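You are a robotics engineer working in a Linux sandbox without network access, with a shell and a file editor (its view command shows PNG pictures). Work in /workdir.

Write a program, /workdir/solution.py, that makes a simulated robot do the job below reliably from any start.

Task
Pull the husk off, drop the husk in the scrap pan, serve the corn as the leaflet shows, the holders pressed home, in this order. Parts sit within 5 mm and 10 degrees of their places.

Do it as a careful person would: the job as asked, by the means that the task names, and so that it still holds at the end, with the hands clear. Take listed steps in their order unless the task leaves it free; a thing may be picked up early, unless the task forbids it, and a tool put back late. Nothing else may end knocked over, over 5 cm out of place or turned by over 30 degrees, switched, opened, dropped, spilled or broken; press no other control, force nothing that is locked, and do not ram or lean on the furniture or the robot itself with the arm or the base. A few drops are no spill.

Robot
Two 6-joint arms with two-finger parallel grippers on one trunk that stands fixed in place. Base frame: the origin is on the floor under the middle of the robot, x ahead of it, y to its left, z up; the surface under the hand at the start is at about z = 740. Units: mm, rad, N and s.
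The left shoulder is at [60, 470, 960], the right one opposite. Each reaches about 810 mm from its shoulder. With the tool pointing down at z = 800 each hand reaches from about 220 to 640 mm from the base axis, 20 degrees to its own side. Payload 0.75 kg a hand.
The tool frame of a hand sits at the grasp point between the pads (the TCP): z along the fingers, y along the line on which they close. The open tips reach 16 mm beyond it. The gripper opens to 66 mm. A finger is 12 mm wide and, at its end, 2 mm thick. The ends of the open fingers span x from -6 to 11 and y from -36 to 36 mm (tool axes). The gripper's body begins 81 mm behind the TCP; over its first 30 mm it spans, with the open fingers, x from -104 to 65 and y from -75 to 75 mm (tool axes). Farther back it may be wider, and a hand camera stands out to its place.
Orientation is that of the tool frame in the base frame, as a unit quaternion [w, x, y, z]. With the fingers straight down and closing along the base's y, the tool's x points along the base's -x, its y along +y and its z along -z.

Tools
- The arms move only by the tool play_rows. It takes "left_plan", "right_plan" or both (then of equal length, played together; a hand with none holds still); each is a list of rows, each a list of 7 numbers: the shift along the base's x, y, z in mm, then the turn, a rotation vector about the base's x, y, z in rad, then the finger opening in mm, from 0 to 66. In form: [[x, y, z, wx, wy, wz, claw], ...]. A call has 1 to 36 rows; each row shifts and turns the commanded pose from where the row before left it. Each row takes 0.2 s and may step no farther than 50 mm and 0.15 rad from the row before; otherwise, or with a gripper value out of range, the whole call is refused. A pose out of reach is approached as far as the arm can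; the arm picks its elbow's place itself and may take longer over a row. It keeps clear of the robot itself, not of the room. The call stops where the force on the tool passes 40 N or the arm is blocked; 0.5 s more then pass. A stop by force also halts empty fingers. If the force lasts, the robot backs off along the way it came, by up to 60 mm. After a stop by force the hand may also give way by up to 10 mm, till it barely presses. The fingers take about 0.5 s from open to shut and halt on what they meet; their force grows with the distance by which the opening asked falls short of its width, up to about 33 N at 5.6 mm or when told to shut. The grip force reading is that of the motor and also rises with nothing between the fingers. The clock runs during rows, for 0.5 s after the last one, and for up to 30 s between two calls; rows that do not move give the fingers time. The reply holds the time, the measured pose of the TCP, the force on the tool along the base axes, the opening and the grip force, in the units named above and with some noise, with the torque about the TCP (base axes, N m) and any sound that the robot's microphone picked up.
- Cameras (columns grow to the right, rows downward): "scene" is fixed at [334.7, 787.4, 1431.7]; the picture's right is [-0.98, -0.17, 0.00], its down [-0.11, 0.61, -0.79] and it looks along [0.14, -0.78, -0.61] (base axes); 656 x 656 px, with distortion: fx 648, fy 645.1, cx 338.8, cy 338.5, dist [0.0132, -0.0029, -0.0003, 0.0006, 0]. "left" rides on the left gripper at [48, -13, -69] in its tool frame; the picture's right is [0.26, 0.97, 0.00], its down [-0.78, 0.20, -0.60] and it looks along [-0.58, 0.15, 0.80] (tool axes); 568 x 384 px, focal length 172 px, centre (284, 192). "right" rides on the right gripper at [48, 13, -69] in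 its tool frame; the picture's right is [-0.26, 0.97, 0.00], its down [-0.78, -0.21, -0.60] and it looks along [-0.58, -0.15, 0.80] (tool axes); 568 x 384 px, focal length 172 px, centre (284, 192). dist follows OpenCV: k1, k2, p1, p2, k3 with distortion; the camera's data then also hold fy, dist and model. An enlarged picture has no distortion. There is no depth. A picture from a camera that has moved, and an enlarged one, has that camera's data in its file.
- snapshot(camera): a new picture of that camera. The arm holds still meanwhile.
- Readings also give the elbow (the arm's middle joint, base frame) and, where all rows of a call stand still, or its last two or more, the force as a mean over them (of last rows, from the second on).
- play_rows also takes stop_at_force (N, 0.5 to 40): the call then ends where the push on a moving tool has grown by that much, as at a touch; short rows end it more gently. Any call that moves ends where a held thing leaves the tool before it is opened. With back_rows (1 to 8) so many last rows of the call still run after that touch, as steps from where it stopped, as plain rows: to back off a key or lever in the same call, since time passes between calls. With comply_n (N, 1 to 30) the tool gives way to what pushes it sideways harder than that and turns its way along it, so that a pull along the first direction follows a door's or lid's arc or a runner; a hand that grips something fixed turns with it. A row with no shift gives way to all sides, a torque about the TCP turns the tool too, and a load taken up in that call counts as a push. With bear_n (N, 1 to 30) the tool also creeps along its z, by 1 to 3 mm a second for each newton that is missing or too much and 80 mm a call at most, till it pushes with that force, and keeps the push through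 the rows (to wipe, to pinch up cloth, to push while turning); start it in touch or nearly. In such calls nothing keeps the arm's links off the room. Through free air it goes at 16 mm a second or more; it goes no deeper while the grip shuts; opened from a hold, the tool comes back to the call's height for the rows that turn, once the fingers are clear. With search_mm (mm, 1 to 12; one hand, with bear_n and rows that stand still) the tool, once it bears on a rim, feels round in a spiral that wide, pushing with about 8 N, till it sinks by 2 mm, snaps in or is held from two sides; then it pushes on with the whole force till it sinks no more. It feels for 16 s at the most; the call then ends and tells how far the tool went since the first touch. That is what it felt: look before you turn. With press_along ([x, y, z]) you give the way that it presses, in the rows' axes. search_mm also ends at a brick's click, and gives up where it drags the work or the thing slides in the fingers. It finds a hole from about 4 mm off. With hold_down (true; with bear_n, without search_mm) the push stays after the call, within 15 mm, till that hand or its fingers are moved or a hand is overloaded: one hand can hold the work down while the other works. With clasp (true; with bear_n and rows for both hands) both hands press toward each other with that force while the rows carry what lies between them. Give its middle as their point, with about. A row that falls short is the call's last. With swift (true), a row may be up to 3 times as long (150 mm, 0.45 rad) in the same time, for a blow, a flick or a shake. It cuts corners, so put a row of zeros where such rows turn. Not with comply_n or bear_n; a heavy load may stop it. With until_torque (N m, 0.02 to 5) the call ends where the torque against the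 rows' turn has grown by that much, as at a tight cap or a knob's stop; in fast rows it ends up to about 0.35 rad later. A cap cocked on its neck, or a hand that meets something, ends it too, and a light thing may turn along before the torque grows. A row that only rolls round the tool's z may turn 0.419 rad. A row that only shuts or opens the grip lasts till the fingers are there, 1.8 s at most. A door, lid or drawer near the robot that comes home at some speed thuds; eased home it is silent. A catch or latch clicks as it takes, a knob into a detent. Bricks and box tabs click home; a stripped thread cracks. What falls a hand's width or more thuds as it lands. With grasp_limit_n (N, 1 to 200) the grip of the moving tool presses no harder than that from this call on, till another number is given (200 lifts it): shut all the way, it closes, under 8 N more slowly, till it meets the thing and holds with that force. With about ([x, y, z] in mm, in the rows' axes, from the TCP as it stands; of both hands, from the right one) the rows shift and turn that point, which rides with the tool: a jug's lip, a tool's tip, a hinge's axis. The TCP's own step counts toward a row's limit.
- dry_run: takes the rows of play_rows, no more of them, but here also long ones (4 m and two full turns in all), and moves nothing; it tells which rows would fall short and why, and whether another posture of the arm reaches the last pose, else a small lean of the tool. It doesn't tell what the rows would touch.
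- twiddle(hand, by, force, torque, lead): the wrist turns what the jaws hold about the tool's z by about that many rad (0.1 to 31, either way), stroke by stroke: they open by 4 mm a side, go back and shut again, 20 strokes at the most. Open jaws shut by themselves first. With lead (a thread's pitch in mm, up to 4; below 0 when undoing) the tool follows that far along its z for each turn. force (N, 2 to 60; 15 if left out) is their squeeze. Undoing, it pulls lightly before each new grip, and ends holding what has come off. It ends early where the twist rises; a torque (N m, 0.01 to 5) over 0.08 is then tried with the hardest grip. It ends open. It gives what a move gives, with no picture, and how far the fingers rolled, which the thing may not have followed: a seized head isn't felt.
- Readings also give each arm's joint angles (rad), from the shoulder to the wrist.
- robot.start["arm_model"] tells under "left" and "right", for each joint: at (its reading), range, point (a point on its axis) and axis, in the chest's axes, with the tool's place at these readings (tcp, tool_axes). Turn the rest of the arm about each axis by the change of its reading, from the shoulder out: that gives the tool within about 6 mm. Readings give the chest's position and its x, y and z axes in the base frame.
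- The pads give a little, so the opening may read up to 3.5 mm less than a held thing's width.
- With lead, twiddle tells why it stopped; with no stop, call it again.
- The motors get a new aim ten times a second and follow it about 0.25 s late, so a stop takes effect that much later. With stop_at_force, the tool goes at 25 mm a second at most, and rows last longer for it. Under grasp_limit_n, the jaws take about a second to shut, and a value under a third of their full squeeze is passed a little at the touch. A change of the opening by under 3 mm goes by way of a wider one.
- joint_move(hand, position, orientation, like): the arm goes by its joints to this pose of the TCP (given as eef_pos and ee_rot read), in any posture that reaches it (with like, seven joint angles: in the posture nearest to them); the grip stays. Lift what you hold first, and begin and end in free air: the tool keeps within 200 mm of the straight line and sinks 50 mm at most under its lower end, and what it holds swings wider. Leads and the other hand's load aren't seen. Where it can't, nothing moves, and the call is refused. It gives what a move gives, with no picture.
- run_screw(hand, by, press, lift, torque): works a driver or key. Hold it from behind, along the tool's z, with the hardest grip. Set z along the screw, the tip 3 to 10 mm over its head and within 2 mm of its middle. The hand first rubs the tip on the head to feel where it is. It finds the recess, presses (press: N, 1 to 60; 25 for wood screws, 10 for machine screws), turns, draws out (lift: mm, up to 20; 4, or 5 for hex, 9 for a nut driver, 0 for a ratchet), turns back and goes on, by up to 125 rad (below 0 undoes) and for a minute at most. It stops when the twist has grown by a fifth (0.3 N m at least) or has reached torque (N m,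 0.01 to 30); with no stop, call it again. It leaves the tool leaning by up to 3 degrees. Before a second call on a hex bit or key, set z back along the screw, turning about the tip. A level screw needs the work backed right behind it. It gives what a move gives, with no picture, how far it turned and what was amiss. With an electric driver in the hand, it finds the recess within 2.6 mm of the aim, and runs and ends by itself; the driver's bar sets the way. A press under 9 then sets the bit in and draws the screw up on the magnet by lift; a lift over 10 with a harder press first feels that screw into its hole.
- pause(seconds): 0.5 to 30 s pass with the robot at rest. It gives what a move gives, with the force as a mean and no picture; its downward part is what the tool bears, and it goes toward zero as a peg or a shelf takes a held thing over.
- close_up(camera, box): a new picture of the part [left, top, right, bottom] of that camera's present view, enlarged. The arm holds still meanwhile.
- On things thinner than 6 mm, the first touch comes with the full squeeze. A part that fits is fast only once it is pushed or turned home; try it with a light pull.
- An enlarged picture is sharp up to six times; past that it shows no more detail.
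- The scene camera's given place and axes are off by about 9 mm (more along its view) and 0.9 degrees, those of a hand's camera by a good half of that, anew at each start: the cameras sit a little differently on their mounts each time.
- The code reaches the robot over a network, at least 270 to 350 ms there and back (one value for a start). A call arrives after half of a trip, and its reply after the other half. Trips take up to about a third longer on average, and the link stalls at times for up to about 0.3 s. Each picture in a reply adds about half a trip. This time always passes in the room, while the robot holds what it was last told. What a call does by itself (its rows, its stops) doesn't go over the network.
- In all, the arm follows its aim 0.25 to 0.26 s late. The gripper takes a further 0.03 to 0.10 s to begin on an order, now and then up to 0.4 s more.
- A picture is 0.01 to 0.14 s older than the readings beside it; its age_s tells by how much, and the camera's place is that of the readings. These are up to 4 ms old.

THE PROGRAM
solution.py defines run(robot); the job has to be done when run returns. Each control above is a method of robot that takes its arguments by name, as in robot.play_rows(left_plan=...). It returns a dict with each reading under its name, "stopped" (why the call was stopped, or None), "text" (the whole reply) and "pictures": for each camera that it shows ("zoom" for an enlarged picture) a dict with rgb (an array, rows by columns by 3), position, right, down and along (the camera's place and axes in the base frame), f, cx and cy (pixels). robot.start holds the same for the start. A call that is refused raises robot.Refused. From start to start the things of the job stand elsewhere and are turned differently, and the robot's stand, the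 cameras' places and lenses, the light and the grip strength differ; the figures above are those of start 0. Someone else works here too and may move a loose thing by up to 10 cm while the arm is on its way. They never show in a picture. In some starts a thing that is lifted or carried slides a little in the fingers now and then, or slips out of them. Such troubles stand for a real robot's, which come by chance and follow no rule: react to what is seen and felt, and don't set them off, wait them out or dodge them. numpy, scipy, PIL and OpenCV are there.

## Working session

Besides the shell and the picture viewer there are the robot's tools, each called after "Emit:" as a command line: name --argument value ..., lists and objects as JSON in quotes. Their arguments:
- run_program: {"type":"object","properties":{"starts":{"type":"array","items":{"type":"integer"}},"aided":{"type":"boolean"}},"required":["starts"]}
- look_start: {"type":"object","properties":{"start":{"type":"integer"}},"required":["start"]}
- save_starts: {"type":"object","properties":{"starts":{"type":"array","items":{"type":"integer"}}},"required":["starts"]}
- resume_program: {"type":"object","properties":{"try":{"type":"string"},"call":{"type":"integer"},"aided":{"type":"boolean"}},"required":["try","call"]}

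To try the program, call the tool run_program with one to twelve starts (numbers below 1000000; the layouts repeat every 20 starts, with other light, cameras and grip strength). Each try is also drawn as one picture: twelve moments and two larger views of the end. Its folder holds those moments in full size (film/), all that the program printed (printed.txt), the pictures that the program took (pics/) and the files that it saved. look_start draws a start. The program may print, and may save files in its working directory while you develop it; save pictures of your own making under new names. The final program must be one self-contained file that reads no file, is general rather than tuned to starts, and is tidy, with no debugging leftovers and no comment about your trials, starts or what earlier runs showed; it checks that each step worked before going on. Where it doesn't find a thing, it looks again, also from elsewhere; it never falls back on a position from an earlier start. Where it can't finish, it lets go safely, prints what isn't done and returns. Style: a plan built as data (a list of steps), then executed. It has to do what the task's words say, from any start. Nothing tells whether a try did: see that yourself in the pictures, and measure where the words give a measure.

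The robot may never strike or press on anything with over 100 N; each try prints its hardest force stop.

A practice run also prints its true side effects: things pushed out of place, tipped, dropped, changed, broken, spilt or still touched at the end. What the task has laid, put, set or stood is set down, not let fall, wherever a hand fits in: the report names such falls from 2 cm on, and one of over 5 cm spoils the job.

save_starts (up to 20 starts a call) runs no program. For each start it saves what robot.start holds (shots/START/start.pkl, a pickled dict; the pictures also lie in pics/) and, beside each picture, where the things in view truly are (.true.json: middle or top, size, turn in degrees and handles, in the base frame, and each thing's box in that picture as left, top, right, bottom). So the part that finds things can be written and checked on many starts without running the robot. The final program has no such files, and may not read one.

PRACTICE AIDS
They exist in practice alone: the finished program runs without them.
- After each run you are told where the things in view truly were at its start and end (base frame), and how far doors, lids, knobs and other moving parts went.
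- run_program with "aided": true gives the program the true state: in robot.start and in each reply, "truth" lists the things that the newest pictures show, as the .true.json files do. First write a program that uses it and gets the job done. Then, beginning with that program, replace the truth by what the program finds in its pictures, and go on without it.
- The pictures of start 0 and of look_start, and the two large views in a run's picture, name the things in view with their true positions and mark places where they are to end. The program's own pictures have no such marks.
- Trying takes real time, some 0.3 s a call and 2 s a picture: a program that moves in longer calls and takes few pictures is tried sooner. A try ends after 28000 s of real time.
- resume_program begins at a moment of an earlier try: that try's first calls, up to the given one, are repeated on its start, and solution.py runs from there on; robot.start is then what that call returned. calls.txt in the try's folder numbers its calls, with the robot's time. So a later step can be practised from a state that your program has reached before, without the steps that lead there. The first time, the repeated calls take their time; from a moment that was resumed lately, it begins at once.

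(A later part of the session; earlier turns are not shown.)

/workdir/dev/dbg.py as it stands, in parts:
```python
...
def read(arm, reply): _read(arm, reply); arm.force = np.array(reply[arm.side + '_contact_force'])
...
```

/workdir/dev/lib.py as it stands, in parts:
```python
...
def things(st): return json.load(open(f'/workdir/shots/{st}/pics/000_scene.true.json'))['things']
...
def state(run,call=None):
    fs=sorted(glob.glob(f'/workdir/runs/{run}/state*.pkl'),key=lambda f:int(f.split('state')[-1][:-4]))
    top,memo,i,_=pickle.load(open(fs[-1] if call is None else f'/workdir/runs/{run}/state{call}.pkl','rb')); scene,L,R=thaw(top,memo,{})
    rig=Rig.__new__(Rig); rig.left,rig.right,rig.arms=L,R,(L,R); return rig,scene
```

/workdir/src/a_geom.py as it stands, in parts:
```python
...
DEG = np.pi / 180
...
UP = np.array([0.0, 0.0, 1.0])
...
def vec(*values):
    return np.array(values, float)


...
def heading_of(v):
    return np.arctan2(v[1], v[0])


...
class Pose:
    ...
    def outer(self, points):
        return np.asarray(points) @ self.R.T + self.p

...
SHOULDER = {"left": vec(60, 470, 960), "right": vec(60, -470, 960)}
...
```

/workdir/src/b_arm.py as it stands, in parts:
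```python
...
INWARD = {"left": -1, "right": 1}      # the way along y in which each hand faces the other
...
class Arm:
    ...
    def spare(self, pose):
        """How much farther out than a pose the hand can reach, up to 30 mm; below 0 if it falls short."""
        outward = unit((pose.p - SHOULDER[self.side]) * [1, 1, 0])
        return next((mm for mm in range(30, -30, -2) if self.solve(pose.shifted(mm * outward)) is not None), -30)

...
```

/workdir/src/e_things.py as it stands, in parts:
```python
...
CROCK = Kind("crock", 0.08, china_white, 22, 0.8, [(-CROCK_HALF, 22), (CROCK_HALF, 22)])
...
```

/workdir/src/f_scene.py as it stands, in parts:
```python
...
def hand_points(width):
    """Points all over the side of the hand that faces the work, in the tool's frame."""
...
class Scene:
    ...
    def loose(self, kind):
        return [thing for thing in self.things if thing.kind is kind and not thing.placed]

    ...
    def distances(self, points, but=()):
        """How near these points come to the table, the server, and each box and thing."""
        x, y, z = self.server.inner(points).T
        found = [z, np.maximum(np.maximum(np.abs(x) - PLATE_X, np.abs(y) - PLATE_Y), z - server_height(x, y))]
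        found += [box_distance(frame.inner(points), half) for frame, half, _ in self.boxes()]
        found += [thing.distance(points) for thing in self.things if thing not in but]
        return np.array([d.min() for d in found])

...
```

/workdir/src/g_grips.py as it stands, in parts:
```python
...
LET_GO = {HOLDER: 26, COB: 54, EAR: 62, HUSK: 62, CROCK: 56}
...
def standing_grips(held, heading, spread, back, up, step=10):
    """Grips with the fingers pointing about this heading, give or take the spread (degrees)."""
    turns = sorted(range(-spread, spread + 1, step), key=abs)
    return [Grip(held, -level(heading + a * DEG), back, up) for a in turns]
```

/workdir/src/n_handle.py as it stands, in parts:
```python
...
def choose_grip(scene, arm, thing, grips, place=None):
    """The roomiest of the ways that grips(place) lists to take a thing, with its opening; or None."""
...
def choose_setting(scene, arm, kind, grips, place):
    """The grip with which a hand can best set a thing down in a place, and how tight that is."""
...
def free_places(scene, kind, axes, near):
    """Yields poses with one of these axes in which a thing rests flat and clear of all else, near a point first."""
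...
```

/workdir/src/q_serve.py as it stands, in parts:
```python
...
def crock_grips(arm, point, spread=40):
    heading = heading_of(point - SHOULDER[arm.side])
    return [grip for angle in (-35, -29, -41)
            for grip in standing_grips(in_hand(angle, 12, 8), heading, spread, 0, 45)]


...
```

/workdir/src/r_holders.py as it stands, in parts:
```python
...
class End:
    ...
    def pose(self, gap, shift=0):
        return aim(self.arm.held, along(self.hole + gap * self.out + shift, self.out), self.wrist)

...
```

View /workdir/dev/m1.png

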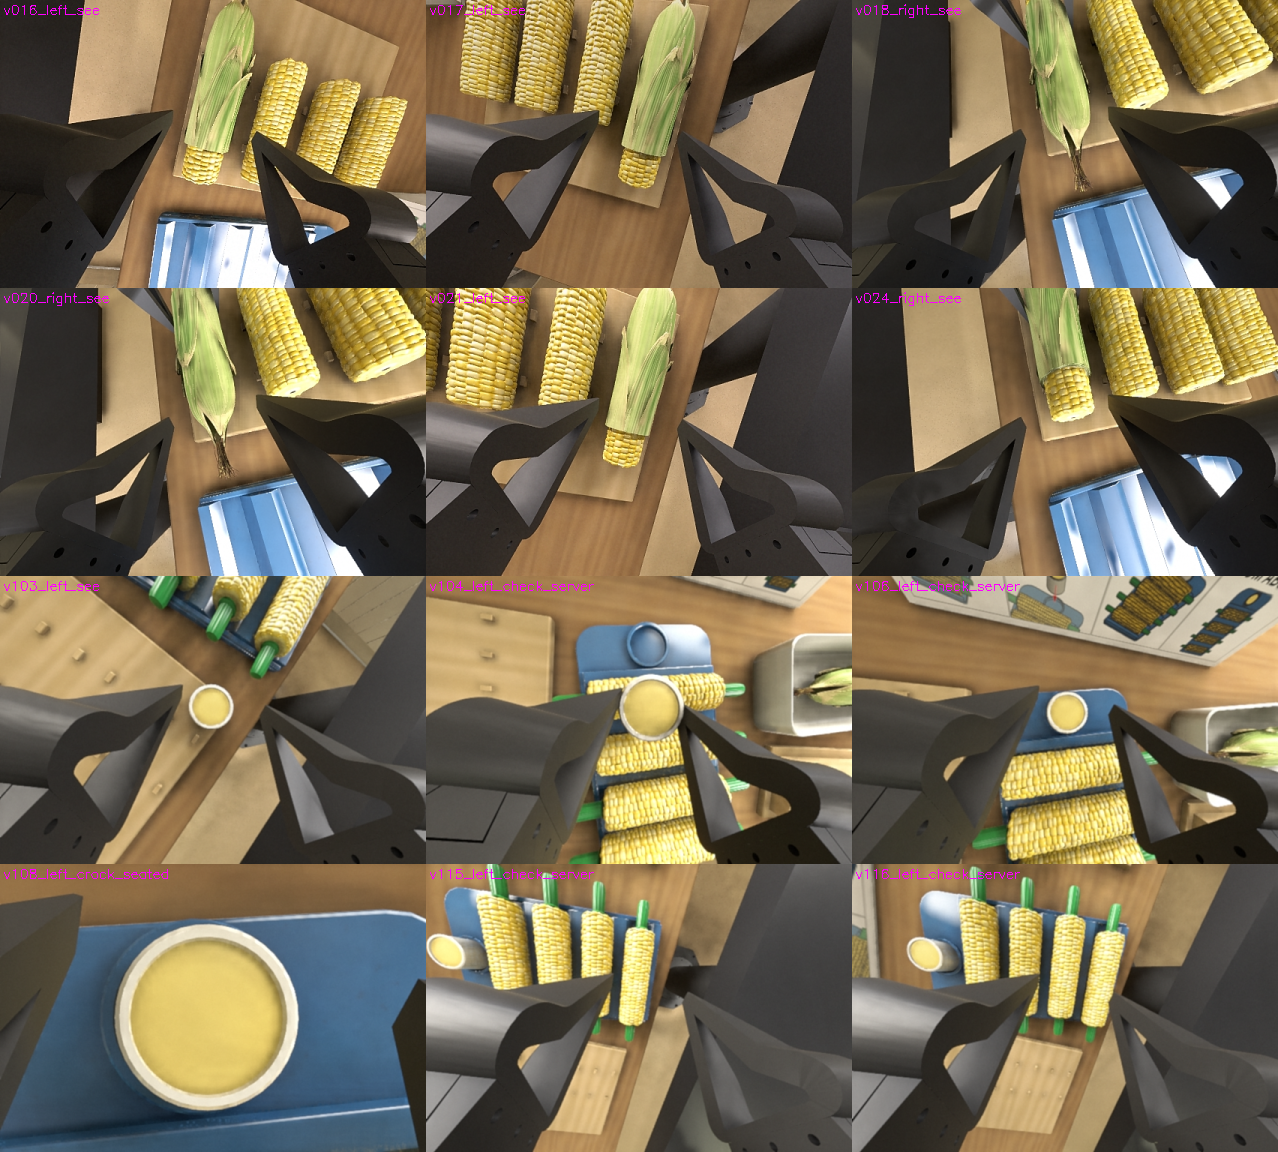

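```bash
cd /workdir && grep -a -A24 "shut right crock" runs/050_start170/log.txt | cut -c1-120; sed -n 427,442p runs/050_start170/calls.txt | tr '\n' '|'; cd dev; cat > t86.py <<'E'
exec(open('lib.py').read())
rig,scene=state('050_start170',419); scene.graze=0.5
print(scene.server.p,[ (t.kind.name,t.pose.p.round()) for t in scene.things if t.pose.p[0]<345])
ring=scene.ring(); L,R=rig.arms
grip=choose_setting(scene,L,CROCK,crock_grips(L,ring.p),ring)[0]
crock=scene.loose(CROCK)[0]; g=choose_grip(scene,R,crock,lambda place: crock_grips(R,place.p,30)); print('held',g.held.p,g.held.R[:,2])
scene.things.remove(crock); R.held=g.held
def grips(place): return standing_grips(grip.held, heading_of(place.p - SHOULDER['left']), 40, 0, 45)
n=0
for place in free_places(scene,CROCK,[UP],vec(300,-100*INWARD['left'],0)):
    gs=standing_grips(R.held, heading_of(place.p - SHOULDER['right']), 30, 0, 0, 15)
    gg,c=choose_setting(scene,R,CROCK,gs,place)
    if gg:
        n+=1; P=gg.pose(place); d=scene.distances(P.outer(hand_points(LET_GO[CROCK])))
        print(place.p,round(c),round(choose_setting(scene,L,CROCK,grips(place),place)[1]),round(heading_of(-gg.wrist)/DEG),np.sort(d)[:3],R.spare(P))
    if n>=10: break
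E
python3 t86.py; grep -a "aside.*0\. 0\. 1\." /workdir/runs/0{38,49,50}*/log.txt | sed 's/.*start//; s/\/log.*aside//' | tr '\n' ' '
```

```text
[778s #427] shut right crock 42.4 [ 0.1  2.2 -1.3]
[778s #427] aside [314. 190. 770.] [0. 0. 1.]
[792s #431] down 18.5 [-2.5 -1.3 -5.7] [-1.6 -5.8  2.5]
[794s #432] down 16 [-0.3  0.1 -3.6] [-3.7 -8.7  4.3]
[796s #433] down 14 [ 0.2  0.8 -1.5] [-1.1 -2.8  5.5]
[797s #434] down 12 [0.5 1.1 0.3] [-3.8 -7.7  7. ]
[798s #435] down 10 [1.4 2.4 2.2] [-0.3  2.   5.9]
[800s #436] down 8 [0.9 1.8 4.2] [-2.5 -4.8  5.3]
[800s #436] set down 8 [ 0.9  1.8 12.2] [-2.5 -4.8  5.3]
[819s #442] see crock v103 [(0.91)] [2.6 3.7 0.4]
[825s #445] shut left crock 42.8 [ 1.1 -0.5 -0.2]
[838s #448] server v104 0.6 86 [-1.   0.3  1.1 -0.  -0.  -0.1]
[838s #449] held crock v105 0.77 [-0.7 -0.3 -0.1] 35.0
[845s #452] down 18.5 [-2.1  0.2 -3. ] [-2.1  2.2  1.4]
[847s #453] down 16 [ 0.6 -2.2  0.2] [ 0.9 -1.   0.3]
[848s #454] down 14 [-1.3  1.4 -2.3] [-3.   3.1  0.9]
[849s #455] down 12 [-2.   1.1 -4.6] [-4.7  3.3  0.9]
[851s #456] down 10 [-0.2 -0.7 -1.9] [-1.7  2.5  0.2]
[852s #457] down 8 [-0.1 -0.5 -2.2] [-2.4  1.9 -0.2]
[854s #458] down 6 [ 0.2 -0.9 -1.3] [-1.2  1.6  2.7]
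[855s #459] down 4 [ 0.2 -0.9  0.6] [-1.   1.1  3.5]
[856s #460] down 2 [ 0.5 -1.2  3. ] [-8.5  9.   5.1]
[856s #460] set down 2 [ 0.5 -1.2  5. ] [-8.5  9.   5.1]
[856s #460] crock at [-0.4  0.   0. ] [ 0.1 -1.2  5. ]
[860s #462] down 18.5 [ 2.7 -1.6  5.8] [-1.   2.5  1. ]
427 778.4 s play_rows|428 782.7 s play_rows|429 789.6 s play_rows|430 791.0 s play_rows|431 792.4 s play_rows|432 794.1 s play_rows|433 795.5 s play_rows|434 796.9 s play_rows|435 798.4 s play_rows|436 800.0 s play_rows|437 801.6 s play_rows|438 803.5 s play_rows|439 811.5 s play_rows|440 815.6 s play_rows|441 818.7 s play_rows|442 819.0 s snapshot|[434.04  25.5  740.  ] [('cob', array([308.,   8., 770.])), ('holder', array([298.,  83., 771.])), ('holder', array([317., -65., 771.]))]
held [-4.18  0.   17.83] [ 0.57  0.   -0.82]
[314. 190. 770.] 0 0 54 [20.52 23.56 30.7 ] 0
130 [314. 190. 770.] [0. 0. 1.] 132 [314. 178. 770.] [0. 0. 1.] 133 [350. -92. 758.] [0. 0. 1.] 136 [ 350. -182.  794.] [0. 0. 1.] 138 [314. 184. 770.] [0. 0. 1.] 165 [314. 178. 770.] [0. 0. 1.] 167 [302. 124. 758.] [0. 0. 1.] 169 [ 302. -110.  758.] [0. 0. 1.] 170 [314. 190. 770.] [0. 0. 1.] 172 [314. 178. 770.] [0. 0. 1.] 176 [ 350. -176.  794.] [0. 0. 1.] 177 [314. 178. 770.] [0. 0. 1.] Traceback (most recent call last):
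  File "/workdir/dev/t86.py", line 15, in <module>
    print(place.p,round(c),round(choose_setting(scene,L,CROCK,grips(place),place)[1]),round(heading_of(-gg.wrist)/DEG),np.sort(d)[:3],R.spare(P))
                           ~~~~~^^^^^^^^^^^^^^^^^^^^^^^^^^^^^^^^^^^^^^^^^^^^^^^^^^^^^
OverflowError: cannot convert float infinity to integer
```

View /workdir/runs/050_start170/film.png

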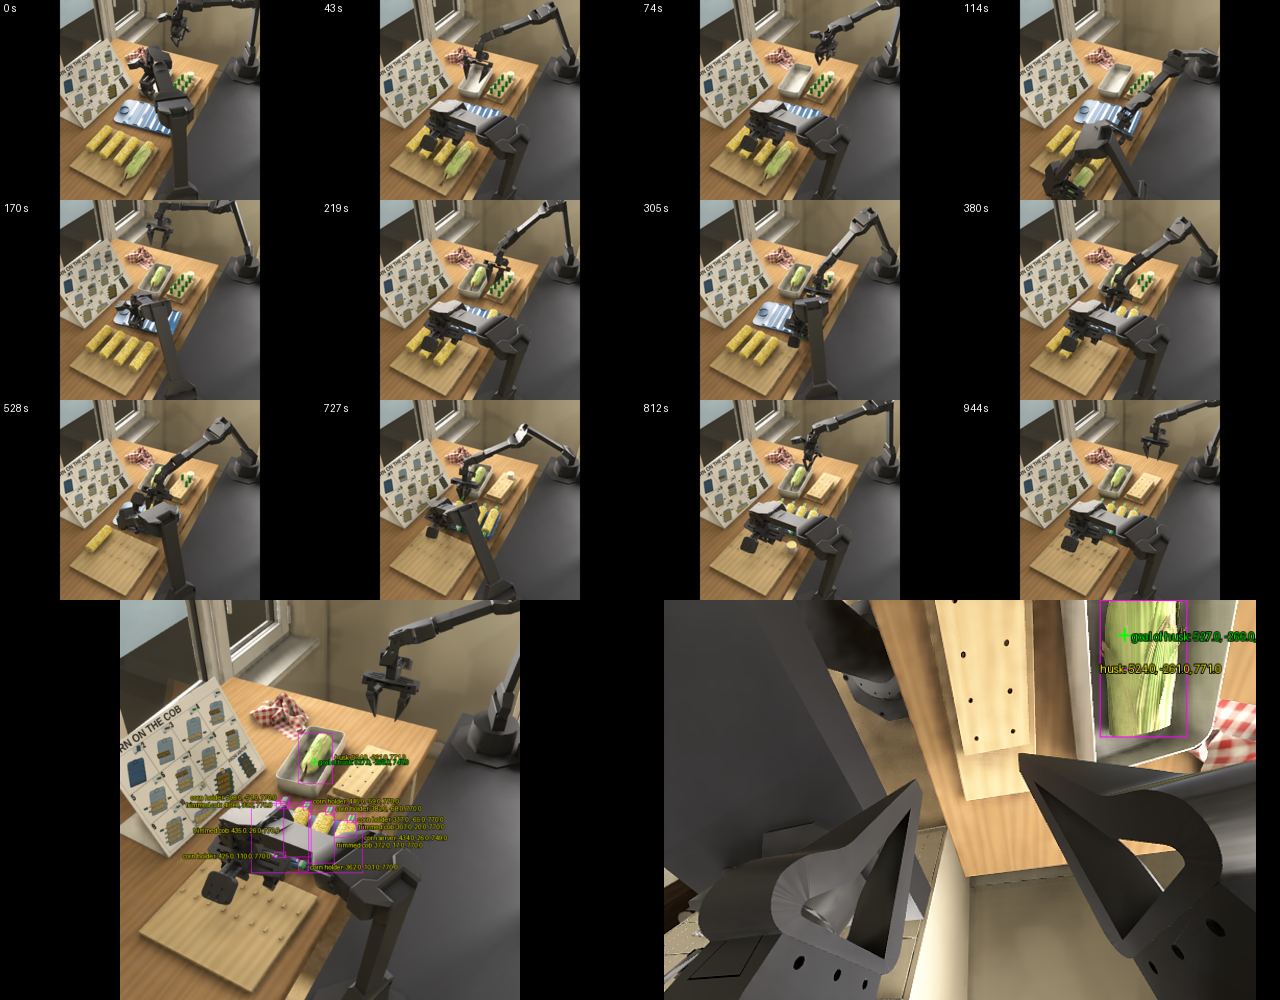

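```bash
cd /workdir && ls && ls dev | head -150 && wc -l src/*.py && cat src/e_things.py
```

```text
__pycache__
dev
pics
runs
shots
solution.py
src
start0
base0.py
dbg.py
e1.py
e2.py
e3.py
ed.py
final.py
final_v1.py
fit0.py
id1.py
id2.py
inj.py
lg.sh
lib.py
m1.png
m2.png
mk.sh
mont.py
obs1.pkl
obs2.pkl
obs3.pkl
r1.py
r2.py
r20.py
r3.py
scenes0.png
scenes1.png
scenes2.png
scenes3.png
scenes4.png
src_021
t1.py
t10.py
t100.py
t101.py
t102.py
t103.py
t104.py
t105.py
t106.py
t11.py
t12.py
t13.py
t14.py
t15.py
t16.py
t17.py
t18.py
t19.py
t2.py
t20.py
t21.py
t22.py
t23.py
t24.py
t25.py
t26.py
t27.py
t28.py
t29.py
t3.py
t30.py
t31.py
t32.py
t33.py
t34.py
t35.py
t36.py
t37.py
t38.py
t39.py
t4.py
t40.py
t41.py
t42.py
t43.py
t44.py
t45.py
t46.py
t47.py
t48.py
t49.py
t5.py
t50.py
t51.py
t52.py
t53.py
t54.py
t55.py
t56.py
t6.py
t60.py
t61.py
t62.py
t63.py
t64.py
t65.py
t66.py
t67.py
t7.py
t70.py
t71.py
t72.py
t73.py
t74.py
t75.py
t76.py
t77.py
t78.py
t79.py
t8.py
t80.py
t81.py
t82.py
t83.py
t84.py
t85.py
t86.py
t9.py
t90.py
t91.py
t92.py
t93.py
t94.py
t95.py
t96.py
t97.py
util.py
x1.py
x10.py
x2.py
x3.py
x4.py
x5.py
x6.py
x7.py
x8.py
x9.py
   167 src/a_geom.py
   307 src/b_arm.py
   246 src/c_view.py
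   150 src/d_server.py
   317 src/e_things.py
   126 src/f_scene.py
    54 src/g_grips.py
    74 src/m_survey.py
   459 src/n_handle.py
   103 src/p_husk.py
   299 src/q_serve.py
   339 src/r_holders.py
    81 src/y_plan.py
  2722 total


# ---------------------------------------------------------------- round things
# Each has its axis along the z of its frame.

def along(point, axis):
    """A frame at a point with its z along an axis; its x is level."""
    z = unit(axis)
    x = unit(np.cross(UP, z)) if abs(z[2]) < 0.999 else unit(np.cross([0, 1, 0], z))
    return Pose(point, np.stack([x, np.cross(z, x), z], 1))


def greenness(c):
    return np.minimum(c[..., 1] - c[..., 0], 1.5 * (c[..., 1] - c[..., 2])) / (c.sum(-1) + 0.3)


def holder_green(c):
    return 1.5 * np.clip(greenness(c), -0.02, 0.14)


def leaf_green(c):
    return 3.5 * np.clip(greenness(c), -0.06, 0.03)


def corn_yellow(c):
    red = np.maximum(c[..., 0] - c[..., 1], 0)
    return 2.5 * np.clip((c[..., 1] - c[..., 2] - 1.7 * red) / (c.sum(-1) + 0.3), -0.03, 0.09)


def china_white(c):
    """Brightness; in glare, only white has all of its blue."""
    return 0.3 * (c[..., 1] + c[..., 2]) + 1.5 * np.clip(c.min(-1) - 0.9, 0, 0.1)


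def tin_grey(c):
    blue = blueness(c)
    return 1.5 * np.where(blue < 0.05, np.clip(blue, -0.12, 0), -0.12)


class Kind:
    """A kind of round thing.

    It has a mass, a colour that sets it off, and convex parts as they look. rest is the height of its axis when it
    lies, and rough tells how far its outline may stray from the parts (mm)."""

    def __init__(self, name, mass, colour, rest, rough, *parts):
        self.name, self.mass, self.colour, self.rest, self.rough = name, mass, colour, rest, rough
        self.parts = [turned_part(*profile) for profile in parts]
        self.points = np.vstack([turned_part(*filled_in(profile)) for profile in parts])
        self.radius = self.points[:, 0].max()
        self.ends = vec(self.points[:, 2].min(), self.points[:, 2].max())


# A holder's frame lies under its collar, and z points along the handle, away from the spike.
# An ear is a cob in its husk. Ear and husk have the frame of that cob, and z points to the husk's tip.
# The other frames lie in the middle.
SPIKE, HANDLE = 20.0, 40.0
COB_RADIUS, COB_END, COB_AXIS_Z = 22.0, 75.0, 30.5
CROCK_HALF = 18.0

HOLDER = Kind("holder", 0.0, holder_green, 10, 2.2, [(0, 10.9), (0.8, 11.25), (3, 11.25), (5, 8.3)],
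              [(5, 8.1), (35, 8.1), (39, 7), (HANDLE, 6)])
COLLAR_RIM = circle(vec(0, 0, 3), HOLDER.radius, 120)
COB = Kind("cob", 0.2, corn_yellow, COB_RADIUS, 5,
           [(s * z, r) for s in (-1, 1) for z, r in ((76.5, 17), (75, 20.5), (71, 23.2), (62, 24.2), (20, 24.2))])
LEAVES = [(-36, 28), (20, 28), (80, 28), (108, 23), (122, 15), (132, 7)]
HUSK = Kind("husk", 0.04, leaf_green, 26, 5, LEAVES)
EAR = Kind("ear", 0.24, corn_yellow, 26, 5, LEAVES, [(-76.5, 17), (-75, 20.5), (-71, 23.2), (-62, 24.2), (-30, 24.2)])
CROCK = Kind("crock", 0.08, china_white, 22, 0.8, [(-CROCK_HALF, 22), (CROCK_HALF, 22)])

# Doubt about a pose: mm along its own x, y and z, and rad about its x and y.
STANDING, LYING = vec(7, 7, 0.4, 0.005, 0.005), vec(6, 0.5, 10, 0.01, 0.08)
IN_THE_AIR, IN_OWN_HAND = vec(1.5, 1.5, 4, 0.05, 0.04), vec(2, 2, 2, 0.06, 0.06)
HANGING, PERCHED = vec(2, 2, 1.5, 0.005, 0.005), vec(5, 5, 6, 0.005, 0.005)


def fit_pose(view, guess, doubt, features, reaches):
    def pose(x):
        return guess * Pose(np.zeros(3), np.eye(3)).nudged(np.r_[x * doubt, 0])

    fit = EdgeFit(view, lambda x: pose(x).inverse() * view.pose, np.zeros(5), features, reaches)
    fit.pose, fit.quality = pose(fit.x), fit.share
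    return fit


def husk_at_tip(view, pose):
    """Whether the top of a lying ear is green toward its tip, and greener than at its bare end.

    Glare bleaches much of it, so the greener part counts."""
    def green(first, last):
        x, z = np.meshgrid(np.arange(-12, 13, 3), np.arange(first, last, 3))
        top = pose.outer(np.stack([x, np.full(x.shape, 21), z], -1))
        return np.percentile(greenness(view.sample(view.image, view.project(top))), 75)

    return green(-30, 70) > max(0.004, green(-70, -42) + 0.005)


def whiter_than_ground(view, pose):
    """Whether the upper side of a lying crock is white, and paler than most of what is seen round it."""
    def paleness(c):
        return c.min(-1) - 0.5 * np.ptp(c, axis=-1)

    side = pose.outer([(x, 20, z) for x in range(-10, 11, 5) for z in range(-10, 11, 5)])
    ground = along(pose.p, view.pose.p - pose.p).outer(circle(0, 38, 36)[:, :3])
    side, ground = (view.sample(view.image, view.project(points)) for points in (side, ground))
    white = abs(np.median(blueness(side))) < 0.035
    return white and np.median(paleness(side)) > np.percentile(paleness(ground), 80) + 0.06


def fit_tipped(view, guess, turns=range(-12, 13, 4)):
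    """Fits the crock lying on its side, trying these turns. In the shade it is darker than wood, so any edge counts."""
    def outline(eye):
        return silhouette(CROCK.parts, eye, 1.5 * np.linalg.norm(eye.p) / view.f)

    def any_step(profile):
        return np.linalg.norm(profile[:, 2:] - profile[:, :-2], axis=-1)

    def best_shifted(pose):
        edges = outline(pose.inverse() * view.pose)
        points = pose.outer(edges[:, :3]) + shifts[:, None]
        across = 1.3 * unit(np.cross(edges[:, 3:] @ pose.R.T, pose.p - view.pose.p))
        inner, outer = (view.sample(view.image, view.project(points + way * across)) for way in (1, -1))
        return pose.shifted(shifts[np.sqrt(np.linalg.norm(inner - outer, axis=-1).clip(0, 0.2)).mean(1).argmax()])

    view = view.coarser(max(1, 0.6 * view.f / np.linalg.norm(guess.p - view.pose.p)))
    shifts = np.array([(x, y, 0) for x in range(-16, 17, 2) for y in range(-16, 17, 2)])
    starts = [best_shifted(along(guess.p, rot_z(a * DEG) @ guess.R[:, 2])) for a in turns]
    fit = best(fit_pose(view, pose, LYING * [1, 1, 1, 1, 3], [(unhidden(view, outline), any_step)], (3, 2, 1.3, 1.3))
               for pose in [pose for pose in starts if whiter_than_ground(view, pose)] or [guess])
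    fit.quality = fit.score / len(outline(fit.pose.inverse() * view.pose)) * whiter_than_ground(view, fit.pose)
    return fit


def fit_husk(view, guess):
    """Fits the husk where it lies; it may have tipped onto its tapered end."""
    axis, middle = unit(guess.R[:, 2] * [1, 1, 0]) - 0.22 * UP, HUSK.ends.mean()
    tipped = along(guess.outer((middle + 10) * UP) - 4 * UP - middle * axis, axis)
    return best(fit_round(view, HUSK, pose, LYING * [1, 4, 1, 10, 1]) for pose in (guess, tipped))


def fit_round(view, kind, guess, doubt):
    """Fits a round thing near a guessed pose. The fit's quality is low unless all sides that show are matched."""
    def outline(eye):
        return silhouette(kind.parts, eye, max(0.5, 1.5 * np.linalg.norm(eye.p) / view.f))

    if kind is CROCK and abs(guess.R[2, 2]) < 0.5:
        return fit_tipped(view, guess)
    if kind is HUSK and doubt is LYING:
        return fit_husk(view, guess)
    view = view.coarser(max(1, kind.rough / 2 * view.f / np.linalg.norm(guess.p - view.pose.p)))
    reaches = np.geomspace(7 + kind.rough, kind.rough, 4)[[0, 1, 2, 3, 3]]
    fit = fit_pose(view, guess, doubt, [(unhidden(view, outline), colour_step(kind.colour))], reaches)
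    if fit.score:
        eye = fit.pose.inverse() * view.pose
        fit.quality = min(fit.share, fit.score / (0.6 * len(outline(eye))))
        if abs(unit(eye.p)[2]) < 0.9:
            ends = np.abs(fit.points[:, 2] - kind.ends.mean()) > 0.46 * np.ptp(kind.ends)
            fit.quality = min(fit.quality, 0.2 + fit.good[ends].sum() / (ends.sum() + 2))
    return fit


def fit_held(view, kind, guess):
    """Fits a thing in the camera's own hand.

    Of a holder, the collar and the handle's end stand clear, and the curve of the collar's rim tells its tilt.
    The crock is seen from its top, which does not tell its tilt; it hangs as it stood."""
    def ends(eye):
        edges = silhouette(HOLDER.parts, eye, 0.4)
        beside_spike = np.abs(np.cross(unit(eye.p * [1, 1, 0]), edges[:, :3])[:, 2]) > 3
        return edges[(edges[:, 2] < 4.5) & beside_spike | (edges[:, 2] > HANDLE - 2.5)]

    def rim(eye):
        return COLLAR_RIM[COLLAR_RIM[:, :2] @ unit(eye.p[:2]) > 4]

    def sides(profile):
        green = np.pad(greenness(profile), ((0, 0), (2, 2)), "edge")
        return green[:, :-6], green[:, 6:], profile[:, 2:] - profile[:, :-2]

    def green_ends(profile):
        inner, outer, step = sides(profile)
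        return np.linalg.norm(step, axis=-1) * (inner - outer > 0.03)

    def green_brightens(profile):
        inner, outer, step = sides(profile)
        return step[..., 1] * (np.minimum(inner, outer) > 0.03)

    if kind is not HOLDER:
        return fit_round(view, kind, guess, HANGING if kind is CROCK else IN_OWN_HAND)
    return fit_pose(view, guess, IN_OWN_HAND, [(ends, green_ends), (rim, green_brightens)], (5, 3, 2, 1.2, 0.7, 0.6))


def fit_stuck(view, guess):
    """Fits a holder that sticks in a cob, by the part of its handle that the cob does not hide."""
    def handle(eye):
        edges = silhouette(HOLDER.parts, eye, 0.8)
        return edges[edges[:, 2] > HANDLE / 2]

    view = view.coarser(max(1, HOLDER.rough / 2 * view.f / np.linalg.norm(guess.p - view.pose.p)))
    features = [(unhidden(view, handle), colour_step(holder_green))]
    fit = best(fit_pose(view, guess.shifted(mm * guess.R[:, 2]), LYING, features, (8, 5, 3, 2.2, 2.2))
               for mm in (0, -6, 8, 15))
    if fit.score:
        tip = fit.points[:, 2] > HANDLE - 5.1
        fit.quality = min(fit.share, fit.good[tip].sum() / (tip.sum() + 4))
    return fit


def box_distance(points, half, radius=0.0):
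    """Signed distance to a box round the origin, with these half sizes and rounded edges."""
    out = np.abs(points) - half + radius
    return np.linalg.norm(np.maximum(out, 0), axis=-1) + np.minimum(out.max(-1), 0) - radius


def patches(view, colour, near, reach, half, radius, yaws=(0,), count=8):
    """Level frames round a point in which a rounded box stands out in a colour, with its contrast, best first."""
    step = max(1.5, min(half) / 14)
    size = int((np.hypot(*half) + 12) / step)
    span = step * np.arange(-int(reach / step) - size, int(reach / step) + size + 1)
    ground = near + np.stack([*np.meshgrid(span, span), np.zeros((len(span),) * 2)], -1)
    pixels = view.project(ground)
    seen = (view.shows(pixels) & (view.sample(finger_mask(view).astype(np.uint8), pixels) == 0)).astype(np.float32)
    value = colour(view.sample(view.image, pixels)).astype(np.float32) * seen
    stencil = (ground - near)[len(span) // 2 - size:, len(span) // 2 - size:][:2 * size + 1, :2 * size + 1]
    contrasts = []
    for yaw in yaws:
        depth = box_distance((stencil @ rot_z(yaw))[..., :2], half, radius)
        bands = [(band / band.sum()).astype(np.float32) for band in (abs(depth + 9) < 8, abs(depth - 6.5) < 4.5)]
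        (inner, outer), shares = ([cv2.filter2D(image, -1, band) for band in bands] for image in (value, seen))
        shown = np.clip(np.minimum(*shares), 0, 1)
        contrasts.append((inner / np.maximum(shares[0], 0.1) - outer / np.maximum(shares[1], 0.1))
                         * np.sqrt(shown) * (shown > 0.35))
    contrast = np.max(contrasts, 0) * (np.linalg.norm(ground - near, axis=-1) < reach)
    found = []
    while len(found) < count and contrast.max() > 0.015:
        top = np.unravel_index(contrast.argmax(), contrast.shape)
        frame = Pose(ground[top], rot_z(yaws[np.argmax([c[top] for c in contrasts])]))
        found.append((frame, contrast[top]))
        contrast[box_distance(frame.inner(ground)[..., :2], half, radius) < 0.5 * min(half)] = 0
    return found


def find_lying(view, kind, near, reach, count):
    """Fits of things of this kind whose axes lie level round a point."""
    half, fits = vec(np.ptp(kind.ends) / 2, kind.radius), []
    for frame, _ in patches(view, kind.colour, near, reach, half, 8, np.arange(0, 180, 6) * DEG, count):
        guesses = [along(frame.p - kind.ends.mean() * axis, axis) for axis in (frame.R[:, 0], -frame.R[:, 0])]
        both = (fit_round(view, kind, guess, LYING) for guess in guesses)
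        fits.append(fit_tipped(view, guesses[0], range(-90, 90, 10)) if kind is CROCK else
                    best(fit for fit in both if kind is not EAR or husk_at_tip(view, fit.pose)))
    return [fit for fit in fits if fit]


def find_standing(view, kind, near, reach, count):
    """Fits of things of this kind that stand round a point."""
    middle = kind.ends.mean() * UP
    found = patches(view, kind.colour, near + middle, reach, vec(1, 1) * kind.radius, kind.radius, count=count)
    return [fit_round(view, kind, along(frame.p - middle, UP), STANDING) for frame, _ in found]


PAN_HALF = vec(137.5, 62.5, 50)


def find_pan(view, near):
    """The pan's frame on the table, with x along it toward the left; or None."""
    rim = vec(*near[:2], TABLE + PAN_HALF[2])
    for frame, contrast in patches(view, tin_grey, rim, 200, PAN_HALF[:2], 15, np.arange(44, 137, 2) * DEG, 1):
        if contrast > 0.045:
            return frame.shifted(-PAN_HALF[2] * UP)
    return None


def leaves_in_pan(view, pan):
    """The part of the pan's floor that leaves are seen to cover. In strong light they look yellow."""
    x, y = np.meshgrid(np.arange(-120, 121, 3), np.arange(-45, 46, 3))
    pixels = view.project(pan.outer(np.stack([x, y, 0 * x + 35], -1)))
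    seen = view.shows(pixels) & (view.sample(finger_mask(view).astype(np.uint8), pixels) == 0)
    return np.mean(seen & (corn_yellow(view.sample(view.image, pixels)) > 0.07))


def find_hole(view, guess, outward, leeway):
    """The ray to the dark dot in a cob's end face, no farther aside from a guessed point than the leeway; or None."""
    face, step = along(guess, outward), 0.25
    u, v = np.meshgrid(np.arange(-16, 16, step), np.arange(-34, 34, step))
    pixels = view.project(face.outer(np.stack([u, v, 0 * u], -1)))
    image = cv2.GaussianBlur(view.sample(view.image, pixels), (0, 0), 0.5 / step)
    corn = (2 * image[..., 0] - image[..., 2]) * view.shows(pixels)
    ring = np.sort([np.roll(corn, np.round(p[:2] / step).astype(int), (0, 1)) for p in circle(0, 4.5, 12)], 0)[2]
    contrast = (ring - corn) / (ring + 0.1) * view.shows(pixels, 8) * (np.abs(u) < leeway) * (np.abs(v) < 29)
    top = np.unravel_index(contrast.argmax(), u.shape)
    if contrast[top] < 0.2:
        return None
    dark = np.clip(0.7 * ring[top] + 0.3 * corn[top] - corn, 0, 0.3 * (ring[top] - corn[top]))
    dark *= np.hypot(u - u[top], v - v[top]) < 4
    return unit(face.outer(vec((dark * u).sum(), (dark * v).sum(), 0) / dark.sum()) - view.pose.p)


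def cob_shift(before, after, hole, outward):
    """How far outward a cob has moved between two pictures, by its end face and the kernels on top; or None."""
    def details(view, points):
        return view.sample(view.image - cv2.GaussianBlur(view.image, (0, 0), 7), view.project(points))

    angle, length = np.meshgrid(np.arange(-0.7, 0.7, 0.025), np.arange(-15, 0, 0.5))
    top = np.stack([COB_RADIUS * np.sin(angle), COB_RADIUS * np.cos(angle), length], -1).reshape(-1, 3)
    u, v = np.meshgrid(np.arange(-23, 23, 0.6), np.arange(-14, 23, 0.8))
    beside_spike = (np.hypot(u, v) < 22.5) & ((np.abs(u) > 4.5) | (v > 6))
    face = along(hole, outward)
    points = face.outer(np.vstack([top, np.stack([u, v, 0 * u], -1)[beside_spike]]))
    points = points[before.shows(before.project(points), 3)]
    if len(points) < 300:
        return None
    shifts = np.array([(x, 0, z) for x in np.linspace(-1.4, 1.4, 5) for z in np.arange(-12, 12, 0.3)])
    moved = points + (shifts @ face.R.T)[:, None]
    shown = after.shows(after.project(moved))[..., None]
    a, b = details(before, points[None]) * shown, details(after, moved) * shown
    likeness = (a * b).sum((1, 2)) / np.sqrt((a * a).sum((1, 2)) * (b * b).sum((1, 2)) + 1e-9)
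    log("likeness %.2f" % likeness.max(), round(shifts[likeness.argmax(), 2], 1))
    return shifts[likeness.argmax(), 2] if likeness.max() > 0.28 else None
```

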